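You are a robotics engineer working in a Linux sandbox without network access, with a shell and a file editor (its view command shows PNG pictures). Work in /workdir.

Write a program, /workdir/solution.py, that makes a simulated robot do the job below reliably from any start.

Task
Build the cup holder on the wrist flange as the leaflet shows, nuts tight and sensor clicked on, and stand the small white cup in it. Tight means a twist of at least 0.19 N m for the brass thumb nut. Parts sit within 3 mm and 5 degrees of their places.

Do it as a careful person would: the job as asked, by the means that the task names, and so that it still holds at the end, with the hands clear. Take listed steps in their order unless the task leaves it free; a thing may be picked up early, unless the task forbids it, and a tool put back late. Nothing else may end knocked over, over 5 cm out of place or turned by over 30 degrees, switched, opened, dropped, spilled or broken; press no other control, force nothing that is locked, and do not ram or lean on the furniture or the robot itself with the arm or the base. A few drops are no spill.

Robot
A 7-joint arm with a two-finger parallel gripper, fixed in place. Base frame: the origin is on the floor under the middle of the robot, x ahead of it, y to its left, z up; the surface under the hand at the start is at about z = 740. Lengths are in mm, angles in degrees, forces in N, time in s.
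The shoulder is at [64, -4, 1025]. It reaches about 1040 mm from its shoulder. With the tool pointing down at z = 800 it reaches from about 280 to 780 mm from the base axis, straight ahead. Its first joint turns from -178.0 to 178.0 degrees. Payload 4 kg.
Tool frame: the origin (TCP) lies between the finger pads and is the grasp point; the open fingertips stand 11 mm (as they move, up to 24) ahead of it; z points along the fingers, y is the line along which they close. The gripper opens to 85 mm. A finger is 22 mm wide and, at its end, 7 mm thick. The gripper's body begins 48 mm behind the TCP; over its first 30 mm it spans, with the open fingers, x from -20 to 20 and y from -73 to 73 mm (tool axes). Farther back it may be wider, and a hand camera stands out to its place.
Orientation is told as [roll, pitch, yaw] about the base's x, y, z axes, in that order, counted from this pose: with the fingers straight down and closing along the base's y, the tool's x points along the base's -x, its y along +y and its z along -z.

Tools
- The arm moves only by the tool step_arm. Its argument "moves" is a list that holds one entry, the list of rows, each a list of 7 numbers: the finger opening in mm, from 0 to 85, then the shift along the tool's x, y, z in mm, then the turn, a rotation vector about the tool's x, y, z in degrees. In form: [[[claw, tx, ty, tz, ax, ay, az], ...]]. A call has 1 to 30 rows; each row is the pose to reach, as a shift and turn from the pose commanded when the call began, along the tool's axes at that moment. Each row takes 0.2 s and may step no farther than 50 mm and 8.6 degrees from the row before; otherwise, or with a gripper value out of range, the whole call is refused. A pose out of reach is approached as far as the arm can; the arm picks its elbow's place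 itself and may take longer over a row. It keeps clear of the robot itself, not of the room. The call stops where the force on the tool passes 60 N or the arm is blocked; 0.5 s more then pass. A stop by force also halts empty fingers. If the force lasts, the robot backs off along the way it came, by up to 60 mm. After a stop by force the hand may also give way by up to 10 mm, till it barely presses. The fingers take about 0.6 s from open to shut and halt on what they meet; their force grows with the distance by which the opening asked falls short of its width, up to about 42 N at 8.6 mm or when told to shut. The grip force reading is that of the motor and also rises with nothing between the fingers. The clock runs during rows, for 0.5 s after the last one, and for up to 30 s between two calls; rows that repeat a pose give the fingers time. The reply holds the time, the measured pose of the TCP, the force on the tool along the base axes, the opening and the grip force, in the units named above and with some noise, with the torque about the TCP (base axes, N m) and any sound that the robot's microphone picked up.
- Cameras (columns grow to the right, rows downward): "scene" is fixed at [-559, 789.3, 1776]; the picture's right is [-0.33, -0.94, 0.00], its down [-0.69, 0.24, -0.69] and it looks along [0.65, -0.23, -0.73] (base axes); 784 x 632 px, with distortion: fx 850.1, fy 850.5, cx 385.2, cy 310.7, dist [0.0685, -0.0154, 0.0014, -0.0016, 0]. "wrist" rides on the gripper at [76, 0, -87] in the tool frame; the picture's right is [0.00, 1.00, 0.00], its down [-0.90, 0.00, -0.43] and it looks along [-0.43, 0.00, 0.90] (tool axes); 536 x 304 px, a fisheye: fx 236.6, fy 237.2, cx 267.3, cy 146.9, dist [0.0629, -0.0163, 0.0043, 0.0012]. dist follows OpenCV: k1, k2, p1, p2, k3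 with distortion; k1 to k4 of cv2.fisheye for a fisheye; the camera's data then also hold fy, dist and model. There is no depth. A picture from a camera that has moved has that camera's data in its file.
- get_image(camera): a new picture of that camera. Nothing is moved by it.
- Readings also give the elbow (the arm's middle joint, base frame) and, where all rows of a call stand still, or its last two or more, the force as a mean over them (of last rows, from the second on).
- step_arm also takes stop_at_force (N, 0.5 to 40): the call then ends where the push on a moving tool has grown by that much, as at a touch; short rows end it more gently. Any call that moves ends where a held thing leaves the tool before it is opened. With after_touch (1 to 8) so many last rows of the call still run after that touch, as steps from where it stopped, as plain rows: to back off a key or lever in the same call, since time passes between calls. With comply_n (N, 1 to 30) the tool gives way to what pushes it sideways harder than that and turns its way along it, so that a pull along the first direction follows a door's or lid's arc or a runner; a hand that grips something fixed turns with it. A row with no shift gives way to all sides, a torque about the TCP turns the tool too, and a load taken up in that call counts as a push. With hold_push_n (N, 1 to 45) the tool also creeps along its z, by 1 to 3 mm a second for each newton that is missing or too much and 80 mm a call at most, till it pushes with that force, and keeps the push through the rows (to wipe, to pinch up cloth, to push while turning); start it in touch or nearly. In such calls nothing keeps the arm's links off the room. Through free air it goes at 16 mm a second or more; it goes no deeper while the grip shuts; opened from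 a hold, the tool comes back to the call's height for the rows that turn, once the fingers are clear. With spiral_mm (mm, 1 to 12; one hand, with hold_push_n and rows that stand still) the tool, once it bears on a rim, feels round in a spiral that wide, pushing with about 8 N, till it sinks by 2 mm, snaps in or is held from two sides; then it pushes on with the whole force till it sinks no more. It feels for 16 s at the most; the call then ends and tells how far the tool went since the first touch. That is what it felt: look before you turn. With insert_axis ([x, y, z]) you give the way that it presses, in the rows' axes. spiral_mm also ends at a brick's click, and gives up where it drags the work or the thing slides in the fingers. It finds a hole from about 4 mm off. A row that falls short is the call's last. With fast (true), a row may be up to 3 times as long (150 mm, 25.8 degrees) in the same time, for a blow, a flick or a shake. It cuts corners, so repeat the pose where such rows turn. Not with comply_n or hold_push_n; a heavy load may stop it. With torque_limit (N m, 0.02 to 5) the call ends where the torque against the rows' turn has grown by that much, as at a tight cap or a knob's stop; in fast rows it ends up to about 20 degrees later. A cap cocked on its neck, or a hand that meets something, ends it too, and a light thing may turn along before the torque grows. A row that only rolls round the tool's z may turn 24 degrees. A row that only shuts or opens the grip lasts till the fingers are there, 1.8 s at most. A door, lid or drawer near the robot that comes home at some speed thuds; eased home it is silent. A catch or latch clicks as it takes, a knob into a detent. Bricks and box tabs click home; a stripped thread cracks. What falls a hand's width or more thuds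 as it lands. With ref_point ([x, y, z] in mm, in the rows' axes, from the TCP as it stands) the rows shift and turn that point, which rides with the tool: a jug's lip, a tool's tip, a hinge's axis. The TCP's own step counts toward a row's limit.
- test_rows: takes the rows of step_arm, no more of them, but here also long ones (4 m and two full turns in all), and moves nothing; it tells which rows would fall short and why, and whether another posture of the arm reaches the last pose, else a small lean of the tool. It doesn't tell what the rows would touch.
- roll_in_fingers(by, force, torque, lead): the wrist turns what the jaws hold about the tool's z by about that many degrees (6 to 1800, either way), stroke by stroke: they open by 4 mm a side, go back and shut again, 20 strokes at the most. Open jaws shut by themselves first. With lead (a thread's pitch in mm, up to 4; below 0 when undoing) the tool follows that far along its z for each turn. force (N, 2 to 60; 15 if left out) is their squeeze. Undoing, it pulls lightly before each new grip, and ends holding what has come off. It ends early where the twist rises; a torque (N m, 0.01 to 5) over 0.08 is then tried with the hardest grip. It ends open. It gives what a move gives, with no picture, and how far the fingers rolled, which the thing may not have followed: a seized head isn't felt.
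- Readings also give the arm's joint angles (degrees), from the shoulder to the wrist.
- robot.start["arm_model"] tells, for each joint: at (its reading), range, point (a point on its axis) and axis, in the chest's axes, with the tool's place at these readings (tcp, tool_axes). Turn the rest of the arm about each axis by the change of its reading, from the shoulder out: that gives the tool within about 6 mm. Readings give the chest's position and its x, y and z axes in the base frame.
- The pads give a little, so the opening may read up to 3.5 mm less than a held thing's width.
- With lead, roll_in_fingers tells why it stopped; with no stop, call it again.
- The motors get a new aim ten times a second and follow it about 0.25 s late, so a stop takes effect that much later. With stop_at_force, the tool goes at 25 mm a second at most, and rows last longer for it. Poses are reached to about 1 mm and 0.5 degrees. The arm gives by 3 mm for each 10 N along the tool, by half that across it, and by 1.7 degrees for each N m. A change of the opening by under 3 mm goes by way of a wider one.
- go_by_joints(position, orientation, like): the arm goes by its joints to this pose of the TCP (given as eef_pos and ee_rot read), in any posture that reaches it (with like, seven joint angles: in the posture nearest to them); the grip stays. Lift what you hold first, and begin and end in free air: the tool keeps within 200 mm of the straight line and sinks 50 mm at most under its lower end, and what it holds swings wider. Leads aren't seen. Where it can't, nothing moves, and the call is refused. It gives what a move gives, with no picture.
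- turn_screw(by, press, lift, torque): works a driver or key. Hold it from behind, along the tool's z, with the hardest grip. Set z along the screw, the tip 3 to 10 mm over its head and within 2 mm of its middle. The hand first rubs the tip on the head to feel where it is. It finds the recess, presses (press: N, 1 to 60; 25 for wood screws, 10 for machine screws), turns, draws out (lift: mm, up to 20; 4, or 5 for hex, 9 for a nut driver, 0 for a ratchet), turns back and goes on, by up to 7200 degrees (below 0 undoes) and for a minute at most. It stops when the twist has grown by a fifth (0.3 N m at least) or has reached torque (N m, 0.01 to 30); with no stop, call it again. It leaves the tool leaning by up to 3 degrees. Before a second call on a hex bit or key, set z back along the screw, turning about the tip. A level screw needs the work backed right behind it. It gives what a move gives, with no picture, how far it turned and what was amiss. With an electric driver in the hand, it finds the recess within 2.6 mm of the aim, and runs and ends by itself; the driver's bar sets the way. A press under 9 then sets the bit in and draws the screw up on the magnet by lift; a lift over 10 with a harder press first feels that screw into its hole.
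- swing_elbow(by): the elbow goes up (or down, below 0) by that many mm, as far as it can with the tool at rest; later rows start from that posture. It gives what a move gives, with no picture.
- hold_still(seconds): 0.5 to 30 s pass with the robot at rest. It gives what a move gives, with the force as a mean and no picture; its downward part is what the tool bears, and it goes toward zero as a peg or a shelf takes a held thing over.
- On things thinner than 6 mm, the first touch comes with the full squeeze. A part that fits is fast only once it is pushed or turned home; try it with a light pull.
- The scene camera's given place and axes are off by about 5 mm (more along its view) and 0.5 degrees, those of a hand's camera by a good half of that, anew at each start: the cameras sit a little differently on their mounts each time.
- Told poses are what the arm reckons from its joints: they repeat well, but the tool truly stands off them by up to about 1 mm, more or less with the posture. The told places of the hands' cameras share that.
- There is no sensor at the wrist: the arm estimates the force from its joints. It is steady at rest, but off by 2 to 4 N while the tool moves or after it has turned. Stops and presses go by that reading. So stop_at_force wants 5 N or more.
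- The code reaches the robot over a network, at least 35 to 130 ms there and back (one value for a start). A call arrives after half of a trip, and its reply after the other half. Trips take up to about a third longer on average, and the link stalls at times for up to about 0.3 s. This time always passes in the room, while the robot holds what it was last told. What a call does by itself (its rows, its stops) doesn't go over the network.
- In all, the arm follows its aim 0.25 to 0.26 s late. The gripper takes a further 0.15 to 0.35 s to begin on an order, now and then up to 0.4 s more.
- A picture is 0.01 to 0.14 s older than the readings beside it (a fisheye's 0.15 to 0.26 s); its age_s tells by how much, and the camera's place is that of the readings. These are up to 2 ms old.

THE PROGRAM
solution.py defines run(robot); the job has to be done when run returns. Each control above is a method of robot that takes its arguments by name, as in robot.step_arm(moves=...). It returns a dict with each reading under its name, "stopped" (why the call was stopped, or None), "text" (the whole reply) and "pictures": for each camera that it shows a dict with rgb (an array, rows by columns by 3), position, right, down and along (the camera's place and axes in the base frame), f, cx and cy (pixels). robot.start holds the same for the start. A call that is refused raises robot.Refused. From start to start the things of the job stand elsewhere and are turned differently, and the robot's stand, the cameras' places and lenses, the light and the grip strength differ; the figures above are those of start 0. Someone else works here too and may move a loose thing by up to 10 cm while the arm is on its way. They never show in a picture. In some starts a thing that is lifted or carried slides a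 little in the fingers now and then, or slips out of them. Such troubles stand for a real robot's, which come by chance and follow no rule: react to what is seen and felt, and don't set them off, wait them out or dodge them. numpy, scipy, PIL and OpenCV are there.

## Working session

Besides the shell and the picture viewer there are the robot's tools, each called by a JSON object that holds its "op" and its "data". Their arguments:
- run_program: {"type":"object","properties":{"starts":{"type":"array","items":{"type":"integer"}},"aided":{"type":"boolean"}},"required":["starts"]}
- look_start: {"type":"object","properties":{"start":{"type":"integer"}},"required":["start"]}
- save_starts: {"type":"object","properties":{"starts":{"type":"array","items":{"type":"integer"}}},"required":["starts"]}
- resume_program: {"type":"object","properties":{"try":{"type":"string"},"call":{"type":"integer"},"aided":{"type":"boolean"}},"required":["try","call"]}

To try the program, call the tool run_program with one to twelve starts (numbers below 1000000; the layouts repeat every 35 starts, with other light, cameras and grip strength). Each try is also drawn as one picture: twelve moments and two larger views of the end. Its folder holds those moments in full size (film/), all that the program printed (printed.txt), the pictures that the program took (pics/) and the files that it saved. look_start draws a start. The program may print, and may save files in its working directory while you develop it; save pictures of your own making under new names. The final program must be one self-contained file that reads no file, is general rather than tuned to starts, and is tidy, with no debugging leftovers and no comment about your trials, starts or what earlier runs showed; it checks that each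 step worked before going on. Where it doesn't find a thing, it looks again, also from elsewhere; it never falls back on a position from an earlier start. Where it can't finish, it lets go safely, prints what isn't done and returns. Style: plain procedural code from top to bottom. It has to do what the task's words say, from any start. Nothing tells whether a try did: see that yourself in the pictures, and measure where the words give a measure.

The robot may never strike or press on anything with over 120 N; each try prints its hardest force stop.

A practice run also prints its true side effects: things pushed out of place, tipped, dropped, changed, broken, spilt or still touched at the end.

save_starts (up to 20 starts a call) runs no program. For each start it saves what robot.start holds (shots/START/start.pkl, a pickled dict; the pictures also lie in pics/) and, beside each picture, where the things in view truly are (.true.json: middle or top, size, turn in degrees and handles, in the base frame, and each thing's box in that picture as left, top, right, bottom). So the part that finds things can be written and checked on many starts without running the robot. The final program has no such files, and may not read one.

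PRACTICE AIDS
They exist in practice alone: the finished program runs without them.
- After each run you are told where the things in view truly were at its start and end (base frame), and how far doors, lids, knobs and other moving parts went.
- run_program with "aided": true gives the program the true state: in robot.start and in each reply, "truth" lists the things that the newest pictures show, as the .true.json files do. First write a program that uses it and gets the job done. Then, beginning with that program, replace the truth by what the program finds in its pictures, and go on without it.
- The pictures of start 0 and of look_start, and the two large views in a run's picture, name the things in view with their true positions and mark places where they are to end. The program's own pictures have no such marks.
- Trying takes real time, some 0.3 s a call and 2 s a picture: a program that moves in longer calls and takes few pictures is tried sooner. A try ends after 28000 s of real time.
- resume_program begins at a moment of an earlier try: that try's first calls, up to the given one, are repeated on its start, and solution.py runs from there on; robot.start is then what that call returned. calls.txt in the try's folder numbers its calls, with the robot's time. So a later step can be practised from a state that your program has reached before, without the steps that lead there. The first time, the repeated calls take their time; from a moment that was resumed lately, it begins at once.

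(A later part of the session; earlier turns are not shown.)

{"op": "run_program", "data": {"starts": [12,15,28,3,8,27,31,19], "aided": true}}

```text
start 12: the program ran to its end; ended at 784 s after 344 calls; force stops 0; side effects: none; picture: runs/017_start12/film.png
truly, at the start (base frame, mm): brass centring pin middle [129.0, 412.0, 760.0], turned 100.0 degrees; black spacer plate middle [126.0, 562.0, 746.0], turned -101.0 degrees; beige ring arm middle [337.0, 568.0, 750.0], turned -19.0 degrees; blue ring liner middle [564.0, 420.0, 752.0], turned -43.0 degrees; small white vanilla cup middle [562.0, 296.0, 781.0], turned 118.0 degrees; brass thumb nut middle [434.0, 108.0, 747.0], turned 77.0 degrees; brass thumb nut middle [116.0, 452.0, 747.0], turned 41.0 degrees; orange cup sensor middle [489.0, 402.0, 751.0], turned 116.0 degrees; steel pin block middle [191.0, 431.0, 748.0], turned -45.0 degrees
truly, at the end (base frame, mm): brass centring pin middle [417.0, 432.0, 828.0], turned 69.0 degrees; black spacer plate middle [417.0, 432.0, 826.0], turned -45.0 degrees; beige ring arm middle [453.0, 397.0, 842.0], turned -45.0 degrees; blue ring liner middle [483.0, 367.0, 838.0], turned 51.0 degrees; small white vanilla cup middle [482.0, 366.0, 870.0], turned -125.0 degrees; brass thumb nut middle [396.0, 410.0, 851.0], turned 74.0 degrees; brass thumb nut middle [438.0, 453.0, 851.0], turned -32.0 degrees; orange cup sensor middle [449.0, 401.0, 856.0], turned -112.0 degrees; leaflet middle [572.0, 673.0, 873.0], turned -38.0 degrees; steel pin block middle [191.0, 431.0, 748.0], turned -45.0 degrees
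Trying again: the pin has shifted in the fingers
The cup holder is built and the cup stands in it.

start 15: the program ran to its end; ended at 116 s after 101 calls; force stops 0; side effects: none; picture: runs/017_start15/film.png
truly, at the start (base frame, mm): brass centring pin middle [63.0, 569.0, 760.0], turned 54.0 degrees; black spacer plate middle [319.0, 741.0, 746.0], turned -94.0 degrees; beige ring arm middle [120.0, 768.0, 750.0], turned -10.0 degrees; blue ring liner middle [494.0, 300.0, 752.0], turned 142.0 degrees; small white vanilla cup middle [609.0, 327.0, 781.0], turned -23.0 degrees; brass thumb nut middle [435.0, 609.0, 747.0], turned -95.0 degrees; brass thumb nut middle [260.0, 565.0, 747.0], turned -150.0 degrees; orange cup sensor middle [115.0, 605.0, 751.0], turned 132.0 degrees
truly, at the end (base frame, mm): brass centring pin middle [382.0, 538.0, 828.0], turned 9.0 degrees; black spacer plate middle [298.0, 817.0, 746.0], turned -98.0 degrees; beige ring arm middle [120.0, 768.0, 750.0], turned -10.0 degrees; blue ring liner middle [494.0, 300.0, 752.0], turned 142.0 degrees; small white vanilla cup middle [609.0, 327.0, 781.0], turned -23.0 degrees; brass thumb nut middle [275.0, 459.0, 747.0], turned -60.0 degrees; brass thumb nut middle [260.0, 565.0, 747.0], turned -150.0 degrees; orange cup sensor middle [115.0, 605.0, 751.0], turned 132.0 degrees; steel pin block middle [156.0, 537.0, 748.0], turned -45.0 degrees; leaflet middle [606.0, 721.0, 873.0], turned -42.0 degrees
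Trying again: the hand cannot get at the spacer
Trying again: the hand cannot get at the spacer
Trying again: the hand cannot get at the spacer
Trying again: the hand cannot get at the spacer
Trying again: the hand cannot get at the spacer
Trying again: the hand cannot get at the spacer
Stopped: the spacer could not be mounted
Not done: spacer, arm, first nut, second nut, sensor, liner, cup

start 28: the program ran to its end; ended at 929 s after 409 calls; force stops 0; side effects: none; picture: runs/017_start28/film.png
truly, at the start (base frame, mm): brass centring pin middle [143.0, 667.0, 760.0], turned 106.0 degrees; black spacer plate middle [45.0, 640.0, 746.0], turned 113.0 degrees; beige ring arm middle [234.0, 775.0, 750.0], turned -176.0 degrees; blue ring liner middle [224.0, 491.0, 752.0], turned 21.0 degrees; small white vanilla cup middle [422.0, 448.0, 781.0], turned -128.0 degrees; brass thumb nut middle [344.0, 470.0, 747.0], turned -71.0 degrees; brass thumb nut middle [548.0, 419.0, 747.0], turned -91.0 degrees; orange cup sensor middle [426.0, 596.0, 751.0], turned 118.0 degrees; steel pin block middle [156.0, 537.0, 748.0], turned -45.0 degrees
truly, at the end (base frame, mm): brass centring pin middle [382.0, 538.0, 828.0], turned 76.0 degrees; black spacer plate middle [382.0, 537.0, 826.0], turned 135.0 degrees; beige ring arm middle [417.0, 502.0, 842.0], turned -45.0 degrees; blue ring liner middle [447.0, 472.0, 838.0], turned 81.0 degrees; small white vanilla cup middle [395.0, 357.0, 781.0], turned -111.0 degrees; brass thumb nut middle [361.0, 516.0, 851.0], turned -106.0 degrees; brass thumb nut middle [403.0, 559.0, 851.0], turned -122.0 degrees; orange cup sensor middle [413.0, 506.0, 856.0], turned -166.0 degrees; leaflet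 middle [584.0, 752.0, 873.0], turned -42.0 degrees; steel pin block middle [156.0, 537.0, 748.0], turned -45.0 degrees
Trying again: the spacer slipped out of the fingers
Trying again: the arm did not get through (None)
Trying again: the hand cannot get at the liner
Trying again: the hand cannot get at the liner
Trying again: the hand cannot get at the liner
Trying again: the hand cannot get at the liner
Trying again: the hand cannot get at the liner
Stopped: the liner could not be mounted
Not done: liner, cup

start 3: the program ran to its end; ended at 778 s after 336 calls; force stops 0; side effects: none; picture: runs/017_start3/film.png
truly, at the start (base frame, mm): brass centring pin middle [-9.0, 636.0, 760.0], turned 20.0 degrees; black spacer plate middle [-142.0, 711.0, 746.0], turned 119.0 degrees; beige ring arm middle [83.0, 743.0, 750.0], turned 103.0 degrees; blue ring liner middle [155.0, 402.0, 752.0], turned 130.0 degrees; small white vanilla cup middle [353.0, 607.0, 781.0], turned 66.0 degrees; brass thumb nut middle [358.0, 406.0, 747.0], turned -9.0 degrees; brass thumb nut middle [476.0, 213.0, 747.0], turned 70.0 degrees; orange cup sensor middle [137.0, 525.0, 751.0], turned -98.0 degrees; steel pin block middle [14.0, 537.0, 748.0], turned -45.0 degrees
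truly, at the end (base frame, mm): brass centring pin middle [241.0, 538.0, 828.0], turned -34.0 degrees; black spacer plate middle [241.0, 537.0, 826.0], turned 135.0 degrees; beige ring arm middle [276.0, 502.0, 842.0], turned -45.0 degrees; blue ring liner middle [306.0, 472.0, 838.0], turned -169.0 degrees; small white vanilla cup middle [306.0, 470.0, 870.0], turned 144.0 degrees; brass thumb nut middle [262.0, 559.0, 851.0], turned -88.0 degrees; brass thumb nut middle [219.0, 516.0, 851.0], turned 50.0 degrees; orange cup sensor middle [272.0, 506.0, 856.0], turned -8.0 degrees; leaflet middle [542.0, 674.0, 873.0], turned -44.0 degrees; steel pin block middle [14.0, 537.0, 748.0], turned -45.0 degrees
Trying again: the arm slipped out of the fingers
The cup holder is built and the cup stands in it.

start 8: the program ran to its end; ended at 698 s after 302 calls; force stops 0; side effects: none; picture: runs/017_start8/film.png
truly, at the start (base frame, mm): brass centring pin middle [608.0, 158.0, 760.0], turned 75.0 degrees; black spacer plate middle [421.0, 506.0, 746.0], turned -88.0 degrees; beige ring arm middle [670.0, 458.0, 750.0], turned 122.0 degrees; blue ring liner middle [389.0, 49.0, 752.0], turned -112.0 degrees; small white vanilla cup middle [586.0, 38.0, 781.0], turned 122.0 degrees; brass thumb nut middle [317.0, 33.0, 747.0], turned -91.0 degrees; brass thumb nut middle [411.0, 230.0, 747.0], turned -91.0 degrees; orange cup sensor middle [563.0, -163.0, 751.0], turned 114.0 degrees; steel pin block middle [340.0, 320.0, 748.0], turned -90.0 degrees
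truly, at the end (base frame, mm): brass centring pin middle [500.0, 160.0, 828.0], turned 60.0 degrees; black spacer plate middle [500.0, 160.0, 826.0], turned -90.0 degrees; beige ring arm middle [500.0, 111.0, 842.0], turned -90.0 degrees; blue ring liner middle [500.0, 69.0, 838.0], turned -36.0 degrees; small white vanilla cup middle [499.0, 69.0, 870.0], turned -163.0 degrees; brass thumb nut middle [530.0, 160.0, 851.0], turned -139.0 degrees; brass thumb nut middle [470.0, 160.0, 851.0], turned -140.0 degrees; orange cup sensor middle [500.0, 117.0, 856.0], turned -139.0 degrees; leaflet middle [799.0, 24.0, 873.0], turned -94.0 degrees; steel pin block middle [340.0, 320.0, 748.0], turned -90.0 degrees
The cup holder is built and the cup stands in it.

start 27: the program ran to its end; ended at 250 s after 207 calls; force stops 0; side effects: none; picture: runs/017_start27/film.png
truly, at the start (base frame, mm): brass centring pin middle [433.0, 471.0, 760.0], turned 117.0 degrees; black spacer plate middle [202.0, 480.0, 746.0], turned 87.0 degrees; beige ring arm middle [109.0, 868.0, 750.0], turned 65.0 degrees; blue ring liner middle [345.0, 368.0, 752.0], turned 56.0 degrees; small white vanilla cup middle [388.0, 263.0, 781.0], turned -26.0 degrees; brass thumb nut middle [324.0, 666.0, 747.0], turned -92.0 degrees; brass thumb nut middle [130.0, 666.0, 747.0], turned 162.0 degrees; orange cup sensor middle [317.0, 442.0, 751.0], turned 136.0 degrees; steel pin block middle [85.0, 537.0, 748.0], turned -45.0 degrees
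truly, at the end (base frame, mm): brass centring pin middle [311.0, 537.0, 828.0], turned 102.0 degrees; black spacer plate middle [202.0, 480.0, 746.0], turned 87.0 degrees; beige ring arm middle [109.0, 868.0, 750.0], turned 65.0 degrees; blue ring liner middle [345.0, 368.0, 752.0], turned 56.0 degrees; small white vanilla cup middle [388.0, 263.0, 781.0], turned -26.0 degrees; brass thumb nut middle [324.0, 666.0, 747.0], turned -92.0 degrees; brass thumb nut middle [130.0, 666.0, 747.0], turned 162.0 degrees; orange cup sensor middle [255.0, 385.0, 751.0], turned -83.0 degrees; steel pin block middle [85.0, 537.0, 748.0], turned -45.0 degrees; leaflet middle [579.0, 662.0, 873.0], turned -40.0 degrees
Trying again: the arm did not get through (None)
Trying again: the pin is not in sight
Trying again: the hand cannot get at the pin
Trying again: the hand cannot get at the pin
Trying again: the hand cannot get at the pin
Trying again: the hand cannot get at the pin
Stopped: the pin could not be mounted
Not done: pin, spacer, arm, first nut, second nut, sensor, liner, cup

start 31: the program ran to its end; ended at 1106 s after 422 calls; force stops 0; side effects: none; picture: runs/017_start31/film.png
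truly, at the start (base frame, mm): brass centring pin middle [507.0, 282.0, 760.0], turned -42.0 degrees; black spacer plate middle [710.0, 299.0, 746.0], turned -87.0 degrees; beige ring arm middle [541.0, 459.0, 750.0], turned -72.0 degrees; blue ring liner middle [819.0, 116.0, 752.0], turned -166.0 degrees; small white vanilla cup middle [837.0, -42.0, 781.0], turned -93.0 degrees; brass thumb nut middle [701.0, 73.0, 747.0], turned 167.0 degrees; brass thumb nut middle [581.0, 115.0, 747.0], turned 85.0 degrees; orange cup sensor middle [611.0, 319.0, 751.0], turned -75.0 degrees; steel pin block middle [438.0, 184.0, 748.0], turned -45.0 degrees
truly, at the end (base frame, mm): brass centring pin middle [665.0, 184.0, 828.0], turned -28.0 degrees; black spacer plate middle [665.0, 183.0, 826.0], turned -45.0 degrees; beige ring arm middle [700.0, 149.0, 842.0], turned -45.0 degrees; blue ring liner middle [730.0, 119.0, 838.0], turned -44.0 degrees; small white vanilla cup middle [730.0, 119.0, 870.0], turned 40.0 degrees; brass thumb nut middle [643.0, 163.0, 851.0], turned -159.0 degrees; brass thumb nut middle [686.0, 205.0, 851.0], turned 98.0 degrees; orange cup sensor middle [696.0, 153.0, 856.0], turned 30.0 degrees; leaflet middle [952.0, 318.0, 873.0], turned -45.0 degrees; steel pin block middle [438.0, 184.0, 748.0], turned -45.0 degrees
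Trying again: the liner does not go onto its seat
The cup holder is built and the cup stands in it.

start 19: the program ran to its end; ended at 758 s after 311 calls; force stops 0; side effects: none; picture: runs/017_start19/film.png
truly, at the start (base frame, mm): brass centring pin middle [480.0, 373.0, 760.0], turned -115.0 degrees; black spacer plate middle [283.0, 469.0, 746.0], turned 100.0 degrees; beige ring arm middle [262.0, 679.0, 750.0], turned 122.0 degrees; blue ring liner middle [479.0, 153.0, 752.0], turned -131.0 degrees; small white vanilla cup middle [605.0, 363.0, 781.0], turned 44.0 degrees; brass thumb nut middle [541.0, 275.0, 747.0], turned 120.0 degrees; brass thumb nut middle [673.0, 191.0, 747.0], turned 8.0 degrees; orange cup sensor middle [451.0, 331.0, 751.0], turned 103.0 degrees
truly, at the end (base frame, mm): brass centring pin middle [417.0, 432.0, 828.0], turned -55.0 degrees; black spacer plate middle [417.0, 432.0, 826.0], turned 135.0 degrees; beige ring arm middle [452.0, 397.0, 842.0], turned -45.0 degrees; blue ring liner middle [482.0, 367.0, 838.0], turned -25.0 degrees; small white vanilla cup middle [482.0, 367.0, 870.0], turned 148.0 degrees; brass thumb nut middle [438.0, 453.0, 851.0], turned 67.0 degrees; brass thumb nut middle [396.0, 410.0, 851.0], turned 14.0 degrees; orange cup sensor middle [448.0, 401.0, 856.0], turned 158.0 degrees; leaflet middle [700.0, 559.0, 873.0], turned -39.0 degrees; steel pin block middle [191.0, 431.0, 748.0], turned -45.0 degrees
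The cup holder is built and the cup stands in it.
```

```bash
cd /workdir && for s in 12 15 27; do echo "=== $s"; grep -v '^#     ' runs/017_start$s/out.txt | grep -v '# picture\|spot none\|# found\|# both' | cut -c1-210 | sed 's/np.float64//g; s/array//g' | head -64; done
```

```text
=== 12
# stand [414.32 427.26 740.     0.     0.   -48.32] 0.94536865
# far fit [419.98 431.03 740.     0.    -0.   -45.33] [ 4.84 -0.39 -4.73 -0.16  0.19  0.25]
# near fit [416.94 431.86 740.     0.    -0.   -45.04] [ 3.11 -3.46 -4.48 -0.21  0.25  0.  ] 0.7707993474714518
# grasp sensor {'pose': ([488.94, 401.86, 775.44,   0.  ,  -0.  , 134.96]), 'width': 16, 'opening': 32, 'proper': True, 'room': (3.196120704714997), 'cost': (77.20493676115318)}
# spot liner [564.2  420.31 740.     0.    -0.     0.  ] 0.99 1.0 moved 1.3
# spot sensor [488.96 402.54 740.     0.    -0.     0.  ] 0.82 0.91 moved 0.7
# grasp sensor {'pose': ([488.96, 402.54, 775.44,   0.  ,  -0.  , 179.96]), 'width': 16, 'opening': 32, 'proper': True, 'room': (3.0), 'cost': (78.16648371696205)}
# spot liner [563.83 420.04 740.     0.    -0.     0.  ] 0.99 1.0 moved 0.5
# spot cup [564.11 296.48 740.     0.    -0.     0.  ] 1.56 0.54 moved 1.3
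# spot cup [559.26 304.84 740.     0.    -0.     0.  ] 0.87 0.35 moved 9.7
# spot cup [570.53 304.48 740.     0.    -0.     0.  ] 0.8 0.31 moved 11.5
# spot sensor [488.58 402.21 740.     0.    -0.     0.  ] 0.83 0.85 moved 0.5
# low [487.8  402.19 740.     0.    -0.     0.  ] 0.8285714285714286
# held {'name': 'sensor', 'pose': ([ -0.33,   0.  , -35.6 ,   0.3 ,   0.2 ,   0.  ]), 'width': 16.0, 'opening': 32}
# put down [446.4  270.61 740.     0.     0.   215.5 ]
# grasp pin {'pose': ([ 128.94,  411.86,  788.5 ,    0.  ,   -0.  , -105.04]), 'width': 12, 'opening': 30, 'proper': True, 'room': (14.36862243878975), 'cost': (2.199071771523357)}
# spot first nut [115.36 452.15 740.     0.    -0.     0.  ] 0.99 0.94 moved 0.5
# spot pin [128.95 411.45 740.     0.    -0.     0.  ] 0.99 0.79 moved 0.4
# low [128.9  410.57 740.     0.    -0.     0.  ] 0.8974358974358975
# held {'name': 'pin', 'pose': ([  1.32,   0.  , -48.8 ,  -0.  ,  -0.1 ,   0.  ]), 'width': 12.0, 'opening': 30}
# in hand x [-2.7  -0.03 -0.   -0.    0.   -0.  ] 0.44
# in hand free [-1.62 -0.01 -1.61 -0.   -2.92  0.  ] 0.59
# TROUBLE the pin has shifted in the fingers
# put down [322.75 339.62 740.     0.     0.   232.92]
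# grasp pin {'pose': ([ 322.77,  339.7 ,  788.5 ,    0.  ,   -0.  , -120.04]), 'width': 12, 'opening': 30, 'proper': True, 'room': (18.03905723987956), 'cost': (0.985812573138761)}
# spot sensor [447.92 271.43 740.     0.    -0.     0.  ] 0.87 1.0 moved 1.5
# spot pin [322.78 340.86 740.     0.    -0.     0.  ] 0.99 0.97 moved 1.2
# low [322.92 340.06 740.     0.    -0.     0.  ] 0.85
# held {'name': 'pin', 'pose': ([ -0.06,   0.  , -48.5 ,   0.3 ,  -0.2 ,   0.  ]), 'width': 12.0, 'opening': 30}
# in hand x [ 0.47  0.07 -0.   -0.   -0.    0.  ] 0.78
# in hand free [-1.49 -0.02 -0.68 -0.    3.79  0.  ] 0.67
# short [ 0.04 -0.22 -0.1  -0.3   0.1   0.14]
# on seat pin [-0.16 -0.27  0.    0.    0.    0.  ] 0.74 0.84
# grasp spacer {'pose': ([122.94, 563.86, 762.8 ,   0.  ,  -0.  , 165.  ]), 'width': 56, 'opening': 72, 'proper': True, 'room': (43.40197842713987), 'cost': (12.318734696627)}
# spot first nut [115.63 451.92 740.     0.    -0.     0.  ] 1.15 1.0 moved 0.4
# spot spacer [125.88 562.21 740.     0.    -0.   168.74] 0.86 0.88 moved 3.4
# low [125.29 561.75 740.     0.    -0.   168.67] 0.9777777777777777
# held {'name': 'spacer', 'pose': ([ -0.02,   0.  , -22.7 ,   0.  ,  -0.  ,   0.  ]), 'width': 56.0, 'opening': 72}
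# in hand x [-0.04  0.24 -0.   -0.    0.   -0.  ] 0.91
# in hand free [-0.41  0.25  0.46 -0.    0.13 -0.  ] 0.94
# short [-0.43 -0.65  0.    0.1   0.    0.14]
# on seat spacer [0.12 0.23 0.   0.   0.   0.19] 0.86 1.19
# grasp arm {'pose': ([332.29, 569.82, 767.11,   0.  ,  -0.  , -20.  ]), 'width': 24, 'opening': 42, 'proper': True, 'room': (66.91805247335607), 'cost': (14.103629655413144)}
# spot arm [289.92 585.34 740.     0.    -0.   -19.32] 1.02 0.99 moved 1.1
# low [290.45 585.33 740.     0.    -0.   -19.32] 0.9924242424242424
# held {'name': 'arm', 'pose': ([-43.88,   0.  , -27.98,   0.1 ,  -0.1 ,   0.  ]), 'width': 24.0, 'opening': 42}
# in hand x [-0.09 -0.01 -0.    0.   -0.   -0.  ] 0.92
# in hand free [-0.06 -0.    0.04  0.   -0.26 -0.  ] 0.92
# short [ 0.58  0.29 -0.   -0.    0.2   0.24]
# on seat arm [0.43 0.19 0.   0.   0.   0.56] 0.92 0.67
# grasp first nut {'pose': ([115.63, 451.92, 769.11,   0.  ,  -0.  , -90.04]), 'width': 24, 'opening': 40, 'proper': True, 'room': (16.21538051183649), 'cost': (2.442617618434598)}
# spot first nut [115.38 452.07 740.     0.    -0.     0.  ] 1.19 1.0 moved 0.3
# low [113.1  452.78 740.     0.    -0.     0.  ] 0.016666666666666666
# grasp first nut {'pose': ([115.38, 452.07, 769.11,   0.  ,  -0.  , -90.04]), 'width': 24, 'opening': 40, 'proper': True, 'room': (16.49729097107574), 'cost': (0.6338036574894909)}
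# spot first nut [133.29 550.66 740.     0.    -0.     0.  ] 1.05 1.0 moved 100.2
# grasp first nut {'pose': ([133.29, 550.66, 769.11,   0.  ,  -0.  , -90.04]), 'width': 24, 'opening': 40, 'proper': True, 'room': (75.23254202253443), 'cost': (0.7029196301110682)}
# spot first nut [133.47 550.63 740.     0.    -0.     0.  ] 1.19 0.98 moved 0.2
# low [133.77 549.58 740.     0.    -0.     0.  ] 1.0
# held {'name': 'first nut', 'pose': ([ -0.55,   0.  , -29.2 ,   0.2 ,  -0.1 ,   0.  ]), 'width': 24.5, 'opening': 40}
# in hand x [ 0.46 -0.06  0.   -0.   -0.    0.  ] 0.93
# in hand free [-0.27 -0.06  1.14 -0.   -0.41 -0.  ] 0.95
# short [ 0.08 -0.47  0.1  -0.1   0.2  -0.06]
# rolled None [(179.0, 855.0)]
# rolled None [(0.0, 852.0)]
=== 15
# stand [378.82 536.04 740.     0.     0.   -43.54] 0.7541008
# far fit [383.7  538.6  740.     0.    -0.   -44.98] [ 0.95  1.58 -7.44 -0.37  0.04 -0.17]
# near fit [381.61 537.64 740.     0.    -0.   -44.96] [ 0.35  0.59 -7.69 -0.34 -0.14 -0.29] 0.7595884003741815
# grasp first nut {'pose': ([ 434.09,  608.76,  769.02,    0.  ,    5.  , -149.96]), 'width': 24, 'opening': 40, 'proper': False, 'room': (6.629461082452913), 'cost': (90.68743812254539
# spot spacer [324.55 740.95 740.     0.    -0.   175.93] 0.93 0.47 moved 3.7
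# spot second nut [259.54 565.13 740.     0.    -0.     0.  ] 0.79 1.0 moved 2.0
# spot first nut [434.52 608.76 740.     0.    -0.     0.  ] 1.07 0.92 moved 1.4
# low [434.32 608.2  740.     0.    -0.     0.  ] 0.9655172413793104
# held {'name': 'first nut', 'pose': ([  1.21,   0.31, -29.11,  -0.3 ,  -5.2 ,   0.03]), 'width': 24.8, 'opening': 40}
# put down [275.55 458.62 740.     0.     0.   245.47]
# grasp pin {'pose': ([ 63.61, 569.64, 788.5 ,   0.  ,  -0.  , -89.96]), 'width': 12, 'opening': 30, 'proper': True, 'room': (30.37219737447199), 'cost': (0.9910499536187819)}
# spot second nut [260.07 564.85 740.     0.    -0.     0.  ] 0.95 0.98 moved 0.6
# spot sensor [115.06 604.86 740.     0.    -0.     0.  ] 0.87 0.97 moved 1.0
# spot pin [ 62.77 568.67 740.     0.    -0.     0.  ] 0.99 0.97 moved 1.3
# low [ 63.27 567.92 740.     0.    -0.     0.  ] 0.8974358974358975
# held {'name': 'pin', 'pose': ([  0.11,   0.  , -48.4 ,   0.  ,  -0.2 ,   0.  ]), 'width': 12.0, 'opening': 30}
# in hand x [-0.11  0.06 -0.    0.   -0.    0.  ] 0.53
# in hand free [-0.03  0.12 -0.45  0.    0.46  0.  ] 0.59
# short [-0.47 -0.2   0.1   0.    0.2  -0.14]
# on seat pin [-0.1  -0.27  0.    0.    0.    0.  ] 0.79 0.84
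# grasp spacer {'pose': ([ 314.28,  735.68,  765.65,    0.  ,   30.  , -158.  ]), 'width': 56, 'opening': 85, 'proper': False, 'room': (73.67382742925527), 'cost': (116.83208318041666)}
# spot spacer [318.6  740.83 740.     0.    -0.   175.99] 1.11 0.99 moved 3.7
# low [320.65 742.6  740.     0.    -0.   176.32] 0.0
# grasp spacer {'pose': ([ 311.08,  738.39,  765.65,    0.  ,   30.  , -162.01]), 'width': 56, 'opening': 85, 'proper': False, 'room': (70.57273476722678), 'cost': (116.39190248954807)}
# spot second nut [259.31 564.43 740.     0.    -0.     0.  ] 1.02 1.0 moved 0.9
# spot spacer [297.09 817.49 740.     0.    -0.   172.26] 1.1 0.91 moved 79.6
# TROUBLE the hand cannot get at the spacer
# TROUBLE the hand cannot get at the spacer
# TROUBLE the hand cannot get at the spacer
# TROUBLE the hand cannot get at the spacer
# TROUBLE the hand cannot get at the spacer
# TROUBLE the hand cannot get at the spacer
=== 27
# stand [311.24 539.49 740.     0.     0.   -44.05] 0.84748596
# far fit [310.76 539.94 740.     0.    -0.   -44.8 ] [ 0.51 -0.72  0.06  0.08 -0.13  0.14]
# near fit [311.23 537.05 740.     0.    -0.   -44.91] [-1.97  0.47  1.26  0.07 -0.09  0.34] 0.7445742904841403
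# grasp sensor {'pose': ([317.23, 441.05, 775.44,   0.  ,  -0.  , 105.09]), 'width': 16, 'opening': 32, 'proper': True, 'room': (6.177214768908236), 'cost': (30.274602095008767)}
# spot pin [433.41 470.76 740.     0.    -0.     0.  ] 0.72 0.82 moved 0.3
# spot spacer [202.22 479.37 740.     0.    -0.   176.77] 1.06 0.93 moved 3.8
# spot liner [345.47 367.67 740.     0.    -0.     0.  ] 0.97 1.0 moved 3.4
# spot sensor [316.58 441.57 740.     0.    -0.     0.  ] 0.85 0.94 moved 0.8
# low [315.74 441.67 740.     0.    -0.     0.  ] 0.7714285714285715
# held {'name': 'sensor', 'pose': ([  0.43,   0.  , -35.9 ,   0.  ,  -0.1 ,   0.  ]), 'width': 15.6, 'opening': 32}
# put down [254.48 385.27 740.     0.     0.   243.86]
# grasp pin {'pose': ([ 433.41,  470.76,  788.5 ,    0.  ,   -0.  , -119.91]), 'width': 12, 'opening': 30, 'proper': True, 'room': (31.6071664938835), 'cost': (0.9671932576527025)}
# spot liner [346.87 375.64 740.     0.    -0.     0.  ] 0.53 0.29 moved 8.1
# spot pin [433.07 471.06 740.     0.    -0.     0.  ] 0.84 1.0 moved 0.4
# low [432.43 470.79 740.     0.    -0.     0.  ] 0.825
# held {'name': 'pin', 'pose': ([ -0.37,   0.  , -48.4 ,   0.2 ,   0.1 ,   0.  ]), 'width': 11.8, 'opening': 30}
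# in hand x [-0.8  -0.01  0.   -0.   -0.   -0.  ] 0.67
# in hand free [-0.78 -0.01  0.08 -0.   -0.29 -0.  ] 0.53
# short [-0.04  0.28  3.   -0.1   0.1  -0.09]
# short after spiral [-1.04  0.78 -0.1   0.2   0.1  -1.09]
# TROUBLE the arm did not get through (None)
# grasp pin {'pose': ([ 310.19,  537.82,  856.4 ,    0.22,    0.04, -119.91]), 'width': 12, 'opening': 30, 'proper': True, 'room': (11.842407336778441), 'cost': (1.1587836067046453)}
# spot spacer [202.84 485.35 740.     0.    -0.   174.33] 0.72 0.45 moved 6.0
# spot first nut [323.58 666.48 740.     0.    -0.     0.  ] 0.65 0.97 moved 0.7
# spot sensor [255.46 384.6  740.     0.    -0.     0.  ] 0.82 0.91 moved 1.0
# spot pin [329.39 644.44 807.9    0.    -0.     0.  ] 1.0 0.52 moved 108.4
# grasp pin {'pose': ([ 329.39,  644.44,  856.4 ,    0.  ,   -0.  , -119.91]), 'width': 12, 'opening': 30, 'proper': True, 'room': (49.02933460092813), 'cost': (25.803951253110526)}
# spot first nut [324.17 666.35 740.     0.    -0.     0.  ] 0.82 0.89 moved 0.6
# spot pin [339.35 679.74 807.9    0.    -0.     0.  ] 0.98 0.43 moved 36.7
# spot pin [168.54 654.08 807.9    0.    -0.     0.  ] 0.79 0.35 moved 161.1
# spot pin [299.87 650.02 807.9    0.    -0.     0.  ] 0.94 0.33 moved 30.0
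# spot pin [168.54 654.08 807.9    0.    -0.     0.  ] 0.79 0.35 moved 161.1
# spot pin [331.47 634.11 807.9    0.    -0.     0.  ] 0.95 0.28 moved 10.5
# spot pin [183.25 632.14 807.9    0.    -0.     0.  ] 0.6 0.39 moved 146.7
# spot pin [142.69 653.66 740.     0.    -0.     0.  ] 0.48 0.6 moved 204.9
# grasp pin {'pose': ([ 142.69,  653.66,  788.5 ,    0.  ,   -0.  , -104.91]), 'width': 12, 'opening': 30, 'proper': True, 'room': (9.000000000000021), 'cost': (4.803311809293088)}
# spot first nut [324.8  666.06 740.     0.    -0.     0.  ] 1.02 1.0 moved 0.7
# spot second nut [130.31 665.51 740.     0.    -0.     0.  ] 0.83 0.96 moved 1.9
# TROUBLE the pin is not in sight
# TROUBLE the hand cannot get at the pin
# TROUBLE the hand cannot get at the pin
# TROUBLE the hand cannot get at the pin
# TROUBLE the hand cannot get at the pin
```

```bash
cd /workdir && short() { cut -c1-330 | sed 's/np.float64//g; s/array//g'; }; echo == 27; grep -B9 -A3 -m1 'TROUBLE' runs/017_start27/out.txt | short; echo == 28; grep -B9 -A12 -m1 'TROUBLE' runs/017_start28/out.txt | short; grep -B9 -A1 'TROUBLE the arm did' runs/017_start28/out.txt | short
```

```text
== 27
#       truth pin[312, 538, 848]/101/0 plate[202, 480, 746]/87/0 nut[324, 666, 747]/-92/0
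# in hand x [-0.8  -0.01  0.   -0.   -0.   -0.  ] 0.67
# in hand free [-0.78 -0.01  0.08 -0.   -0.29 -0.  ] 0.53
#     insert>feel>follow 97.4 [311.1, 537.0, 859.4] [-0.3, 0.0, -135.0] F [0.7, -0.1, 0.4] Tz 0.0 w 11.8 29.0 j [11, -14] ["stopped in row 11: the force on the tool changed by as much as was asked; the commanded pose now lies on the row's line, as far along as the tool got"] stopped in row 11: the force on the tool changed by as
# short [-0.04  0.28  3.   -0.1   0.1  -0.09]
#     install>insert>press 114.6 [310.1, 537.5, 856.3] [0.0, 0.0, -136.0] F [2.0, -4.0, 9.2] Tz -0.03 w 11.8 28.8 j [10, -16] ['the tool went since the first touch: [-0.9, 0.4, -2.9]']  HELD pin [ -1.    0.3 -28.3] tilt 0
# short after spiral [-1.04  0.78 -0.1   0.2   0.1  -1.09]
#     install>let_go>grip 116.4 [310.2, 537.2, 856.4] [0.0, 0.0, -136.0] F [0.9, -0.5, 0.0] Tz 0.11 w 29.6 0.0 j [10, -16]   
#     rise>move>follow 117.6 [307.8, 537.8, 910.6] [0.0, 0.0, -135.0] F [0.5, -0.7, -0.1] Tz -0.14 w 29.6 0.0 j [10, -16]   
# TROUBLE the arm did not get through (None)
# grasp pin {'pose': ([ 310.19,  537.82,  856.4 ,    0.22,    0.04, -119.91]), 'width': 12, 'opening': 30, 'proper': True, 'room': (11.842407336778441), 'cost': (1.1587836067046453)}
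#     rise>move>follow 118.4 [307.6, 538.0, 917.7] [0.0, 0.1, -135.0] F [1.2, -1.1, 0.0] Tz -0.01 w 29.6 0.1 j [10, -16]   
#     pick_up>travel>follow 119.7 [310.1, 538.5, 916.2] [0.1, 0.0, -120.0] F [1.4, 0.0, 0.0] Tz 0.0 w 29.6 0.1 j [6, -2]   
== 28
# low [ 44.42 639.55 740.     0.    -0.    22.64] 0.9666666666666667
# both [ 44.43 639.67 740.     0.    -0.    22.64]
#     pick_up>feel>follow 190.8 [44.2, 639.2, 762.2] [-0.1, 0.0, -157.1] F [-1.3, -2.3, 1.2] Tz 0.19 w 72.0 0.1 j [13, -61]   
#     install>pick_up>grip 192.9 [44.4, 639.1, 763.0] [0.0, 0.0, -157.5] F [-1.1, -2.0, 1.5] Tz -0.07 w 56.2 41.0 j [13, -62]   
# held {'name': 'spacer', 'pose': ([  -0.25,    0.  ,  -23.  ,    0.  ,   -0.  , -180.  ]), 'width': 56.2, 'opening': 72}
#     pick_up>dev_look>look 193.9 [44.4, 639.1, 763.0] [0.0, 0.0, -157.5] F [-1.1, -2.1, 1.4] Tz -0.06 w 56.2 40.2 j [13, -62]   HELD plate [ -1.4   0.7 -17. ] tilt 0
# picture 35 wall 196
#       truth plate[46, 639, 746]/113/0
#     pick_up>move>follow 196.3 [44.1, 639.4, 885.0] [-0.3, 0.0, -157.5] F [-1.5, -1.5, 3.6] Tz -0.2 w 0.0 31.5 j [13, -63] ['stopped in row 9: the held thing left the tool; the commanded pose is now the measured one'] stopped in row 9: the held thing left the tool; the commanded pose is now the measured one HELD plate [  -0.7  
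# TROUBLE the spacer slipped out of the fingers
# grasp spacer {'pose': ([ 44.1, 639.4, 762.8,   0. ,  -0. , 180. ]), 'width': 56, 'opening': 72, 'proper': True, 'room': (77.78851913696305), 'cost': (10.083726017948647)}
#     rise>move>follow 197.2 [44.8, 639.1, 914.0] [0.0, 0.0, -157.5] F [-1.6, -0.8, 0.2] Tz -0.01 w 0.0 31.1 j [13, -64]   
#     pick_up>travel>follow 198.7 [43.6, 639.5, 917.5] [-0.1, -0.1, 179.9] F [-0.8, 0.1, 0.7] Tz -0.17 w 72.4 0.0 j [17, -85]   
#     install>pick_up>look 199.7 [43.7, 639.5, 917.4] [0.0, -0.1, 179.9] F [-0.8, 0.2, 0.7] Tz -0.13 w 72.4 0.2 j [17, -84]   
# picture 36 wall 201
#       truth plate[45, 639, 746]/113/0
# spot spacer [ 45.64 638.73 740.     0.    -0.    22.74] 1.23 0.86 moved 1.7
# grasp spacer {'pose': ([  45.64,  638.73,  762.8 ,    0.  ,   -0.  , -157.26]), 'width': 56, 'opening': 72, 'proper': True, 'room': (64.70793134280474), 'cost': (7.809637825840576)}
#     pick_up>travel>follow 201.3 [46.2, 638.8, 916.9] [0.1, -0.1, -157.1] F [-2.3, -0.3, 1.3] Tz -0.03 w 72.4 0.0 j [12, -63]   
#     install>pick_up>look 202.3 [46.1, 638.7, 916.8] [0.1, -0.1, -157.1] F [-2.2, 0.1, 1.7] Tz -0.07 w 72.4 0.0 j [12, -63]   
# picture 37 wall 204
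#       truth plate[45, 639, 746]/113/0
#       truth pin[382, 538, 828]/76/0 plate[382, 537, 826]/135/0 arm[417, 502, 842]/-45/0 liner[446, 472, 861]/79/0 cup[395, 357, 781]/-111/0 nut[361, 516, 851]/-106/0 nut[403, 559, 851]/-122/0 sensor[413, 506, 856]/-166/0
# in hand x [-1.04  0.35  0.    0.   -0.    0.  ] 0.52
# in hand free [-0.55  0.52 -1.2   0.    0.41 -0.  ] 0.95
#     insert>feel>follow 906.3 [446.6, 473.0, 863.3] [0.0, 0.0, -45.0] F [1.8, -0.9, 0.5] Tz 0.09 w 58.3 19.1 j [-27, 71] ["stopped in row 12: the force on the tool changed by as much as was asked; the commanded pose now lies on the row's line, as far along as the tool got"] stopped in row 12: the force on the tool changed by as
# short [ 0.1   0.23  2.2   0.    0.2  -0.06]
#     install>insert>press 923.5 [446.6, 472.2, 860.0] [-1.0, -0.1, -43.2] F [4.4, 6.7, 5.8] Tz 0.0 w 58.3 19.6 j [-27, 73] ['the tool went since the first touch: [0.0, -0.8, -3.3]']  HELD liner [  0.4   0.5 -22. ] tilt 0
# short after spiral [ 0.1  -0.57 -1.1  -1.    0.1   1.74]
#     install>let_go>grip 925.1 [446.7, 472.3, 859.9] [-1.1, -0.1, -43.2] F [1.8, 0.7, -0.7] Tz 0.04 w 74.2 0.0 j [-27, 73]   
#     rise>move>follow 926.0 [446.1, 468.8, 911.2] [-1.5, -0.4, -44.2] F [1.0, -1.5, -1.2] Tz -0.07 w 74.2 0.0 j [-28, 73]   
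# TROUBLE the arm did not get through (None)
# TROUBLE the hand cannot get at the liner
```

```bash
cd /workdir && short() { cut -c1-330 | sed 's/np.float64//g; s/array//g'; }; echo == 3; grep -B6 -A12 -m1 'TROUBLE' runs/017_start3/out.txt | short; echo == 31; grep -B13 -A5 -m1 'TROUBLE' runs/017_start31/out.txt | short; echo == 12;  grep -B9 -A5 -m1 'TROUBLE' runs/017_start12/out.txt | short
```

```text
== 3
#     install>pick_up>grip 164.7 [86.5, 733.9, 768.8] [0.2, 9.9, -76.6] F [-0.2, -0.3, 0.9] Tz -0.08 w 24.1 42.9 j [7, 21]   
# held {'name': 'arm', 'pose': ([  44.37,   -0.35,  -21.49,    0.2 ,    9.9 , -180.  ]), 'width': 24.1, 'opening': 42}
#     pick_up>dev_look>look 165.8 [86.5, 733.9, 768.8] [0.2, 9.9, -76.6] F [0.0, 0.5, 0.7] Tz -0.02 w 24.1 43.0 j [7, 21]   HELD arm [ -6.1  -0.4 -20.1] tilt 0
# picture 30 wall 197
#       truth arm[84, 743, 750]/103/0
#     pick_up>move>follow 168.5 [92.1, 709.3, 916.8] [0.2, 10.0, -76.6] F [0.2, 0.5, -0.3] Tz 0.06 w 0.0 34.4 j [6, 20] ['heard: thud']  HELD arm [  16.1   -0.7 -166.5] tilt 0
# TROUBLE the arm slipped out of the fingers
# grasp arm {'pose': ([ 92.1 , 679.92, 763.68,   0.  ,   5.  , -90.  ]), 'width': 56, 'opening': 72, 'proper': False, 'room': (99.0), 'cost': (70.77117097047058)}
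#     pick_up>travel>follow 169.8 [92.1, 666.2, 916.2] [-0.2, 5.0, -90.1] F [-0.9, -0.6, -0.4] Tz 0.02 w 72.4 0.0 j [11, 8]   
#     install>pick_up>look 170.9 [91.8, 666.3, 917.0] [-0.2, 5.0, -90.0] F [-0.3, -0.8, -0.5] Tz 0.05 w 72.4 0.0 j [11, 8]   
# picture 31 wall 202
#       truth arm[89, 722, 750]/103/0
# spot sensor [138.24 523.87 740.     0.    -0.     0.  ] 0.85 0.97 moved 0.4
# spot arm [100.73 674.35 740.     0.    -0.   103.29] 1.16 0.97 moved 36.0
# grasp arm {'pose': ([  73.48,  667.92,  762.8 ,    0.  ,   -0.  , -166.71]), 'width': 56, 'opening': 72, 'proper': False, 'room': (68.09509068550716), 'cost': (75.667694666444)}
#     pick_up>travel>follow 174.8 [74.1, 667.4, 916.5] [-0.2, 0.0, -166.8] F [-0.4, -0.5, 0.3] Tz 0.18 w 72.4 0.1 j [27, -67]   
#     install>pick_up>look 175.9 [73.9, 667.4, 917.4] [-0.3, 0.0, -166.8] F [-0.1, -0.1, -0.2] Tz 0.14 w 72.4 0.1 j [27, -67]   
# picture 32 wall 206
#       truth arm[89, 722, 750]/103/0
== 31
#     insert>move>follow 981.6 [730.6, 118.2, 886.4] [0.1, -0.4, -45.4] F [-2.0, 0.1, -2.6] Tz 0.03 w 59.6 21.8 j [-25, 117]   HELD liner [  0.3   0.1 -23.4] tilt 0
#     install>insert>look 982.7 [730.6, 118.4, 886.8] [0.2, -0.4, -45.4] F [-1.9, -0.5, -2.9] Tz 0.01 w 59.6 22.5 j [-25, 117]   HELD liner [  0.4  -0.1 -22.8] tilt 0
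# picture 54 wall 1164
#       truth pin[665, 184, 828]/-28/0 plate[665, 183, 826]/-45/0 arm[700, 149, 842]/-45/0 liner[731, 118, 864]/-45/0 nut[643, 163, 851]/-159/0 nut[686, 205, 851]/98/0 sensor[696, 153, 856]/30/0
# in hand x [ 1.83  0.06 -0.   -0.    0.   -0.  ] 0.9
# in hand free [ 1.07  0.07  1.13 -0.    0.13 -0.  ] 0.96
#     insert>feel>follow 985.4 [730.3, 119.7, 873.0] [0.1, -0.4, -44.9] F [-0.7, 2.2, 0.7] Tz -0.06 w 59.6 22.1 j [-25, 117] ["stopped in row 9: the force on the tool changed by as much as was asked; the commanded pose now lies on the row's line, as far along as the tool got"] stopped in row 9: the force on the tool changed by a
# short [ 0.06  1.14 11.9   0.1  -0.1   0.11]
#     install>insert>press 997.3 [728.7, 121.9, 868.7] [-0.7, -0.6, -44.7] F [-0.8, 0.7, 0.1] Tz 0.01 w 59.6 22.0 j [-25, 117] ['the tool went since the first touch: [-1.8, 2.4, -4.1]', 'stopped in row 8: it sank and bears again, or is held from two sides; the commanded pose is now the measured one'] stopped in row 8: it sank an
# short after spiral [-1.54  3.34  7.6  -0.7  -0.3   0.31]
#     insert>dev_look>look 998.4 [728.7, 121.9, 868.8] [-0.7, -0.6, -44.7] F [-0.4, 0.3, 0.1] Tz 0.02 w 59.6 23.0 j [-25, 117]   HELD liner [  2.   -0.2 -20.8] tilt 19
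# picture 55 wall 1196
#       truth pin[665, 184, 828]/-28/0 plate[665, 183, 826]/-45/0 arm[700, 149, 842]/-45/0 liner[730, 120, 848]/-45/19 nut[643, 163, 851]/-159/0 nut[686, 205, 851]/98/0 sensor[696, 153, 856]/30/0
# TROUBLE the liner does not go onto its seat
# put down [659.73   7.04 740.     0.     0.   180.97]
#     rise>move>follow 1000.0 [728.4, 123.5, 929.7] [-0.6, -0.6, -44.7] F [1.1, 1.6, -0.3] Tz -0.01 w 59.6 22.3 j [-25, 118]   HELD liner [  2.    0.3 -20.7] tilt 19
#     put_down>travel>follow 1004.8 [660.9, 6.9, 930.0] [0.3, -0.4, -179.1] F [2.2, 0.3, 1.6] Tz -0.17 w 59.6 22.5 j [2, 1]   HELD liner [  2.8  -0.3 -21. ] tilt 19
#     put_down>travel>follow 1005.6 [661.1, 7.0, 930.1] [-0.3, -0.4, -179.1] F [1.7, 0.5, 2.4] Tz -0.13 w 59.6 22.1 j [2, 2]   HELD liner [  2.    0.1 -21.1] tilt 19
#     put_down>move>follow 1007.3 [660.7, 6.7, 794.6] [-0.3, -0.4, -179.1] F [1.2, 1.0, 2.5] Tz -0.19 w 59.6 22.1 j [2, 2]   HELD liner [  2.6  -0.2 -20.6] tilt 19
== 12
#       truth pin[129, 412, 760]/100/1 nut[116, 452, 747]/41/0 block[191, 431, 748]/-45/0
#     pick_up>move>follow 94.8 [128.8, 411.1, 944.2] [-0.1, 0.1, -105.1] F [-1.1, -0.6, -0.1] Tz 0.01 w 12.0 32.7 j [7, -2]   HELD pin [  1.1   0.5 -35.2] tilt 0
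#     insert>travel>follow 97.8 [417.9, 432.0, 943.9] [-0.1, 0.1, -134.9] F [-1.7, -0.1, -0.3] Tz 0.05 w 12.0 32.9 j [18, 3]   HELD pin [  1.4   0.1 -34.9] tilt 0
#     insert>move>follow 99.0 [418.1, 432.8, 880.2] [-0.1, 0.1, -134.9] F [-1.1, -1.1, 0.1] Tz -0.07 w 12.0 32.8 j [16, 4]   HELD pin [  0.7   0.6 -35.2] tilt 0
#     install>insert>look 100.1 [417.8, 432.8, 880.7] [-0.1, 0.1, -134.9] F [-1.9, -1.2, -0.1] Tz -0.02 w 12.0 32.2 j [17, 4]   HELD pin [  1.2   0.1 -34.7] tilt 0
# picture 19 wall 146
#       truth pin[417, 432, 846]/75/0
# in hand x [-2.7  -0.03 -0.   -0.    0.   -0.  ] 0.44
# in hand free [-1.62 -0.01 -1.61 -0.   -2.92  0.  ] 0.59
# TROUBLE the pin has shifted in the fingers
# put down [322.75 339.62 740.     0.     0.   232.92]
#     rise>move>follow 101.7 [417.3, 432.5, 943.5] [-0.1, 0.1, -134.9] F [-0.9, 0.0, -0.4] Tz 0.0 w 12.0 32.8 j [17, 3]   HELD pin [  0.6   0.2 -35.5] tilt 0
#     put_down>travel>follow 103.4 [323.2, 340.5, 943.8] [0.0, 0.4, -127.1] F [-1.6, 1.0, -1.3] Tz 0.01 w 12.0 33.0 j [17, 8]   HELD pin [  0.8   0.1 -34.8] tilt 0
#     put_down>move>follow 105.0 [323.6, 340.6, 808.7] [0.1, 0.0, -127.1] F [-2.8, 0.0, -0.5] Tz 0.03 w 12.0 33.1 j [12, 11]   HELD pin [  0.8  -0.2 -35.7] tilt 0
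#     put_down>feel>follow 107.4 [323.4, 341.1, 795.4] [0.1, 0.0, -127.1] F [1.7, -1.0, 0.7] Tz -0.01 w 12.0 32.3 j [13, 13] ["stopped in row 9: the force on the tool changed by as much as was asked; the commanded pose now lies on the row's line, as far along as the tool got"] stopped in row 9: the force on the tool changed by a
```

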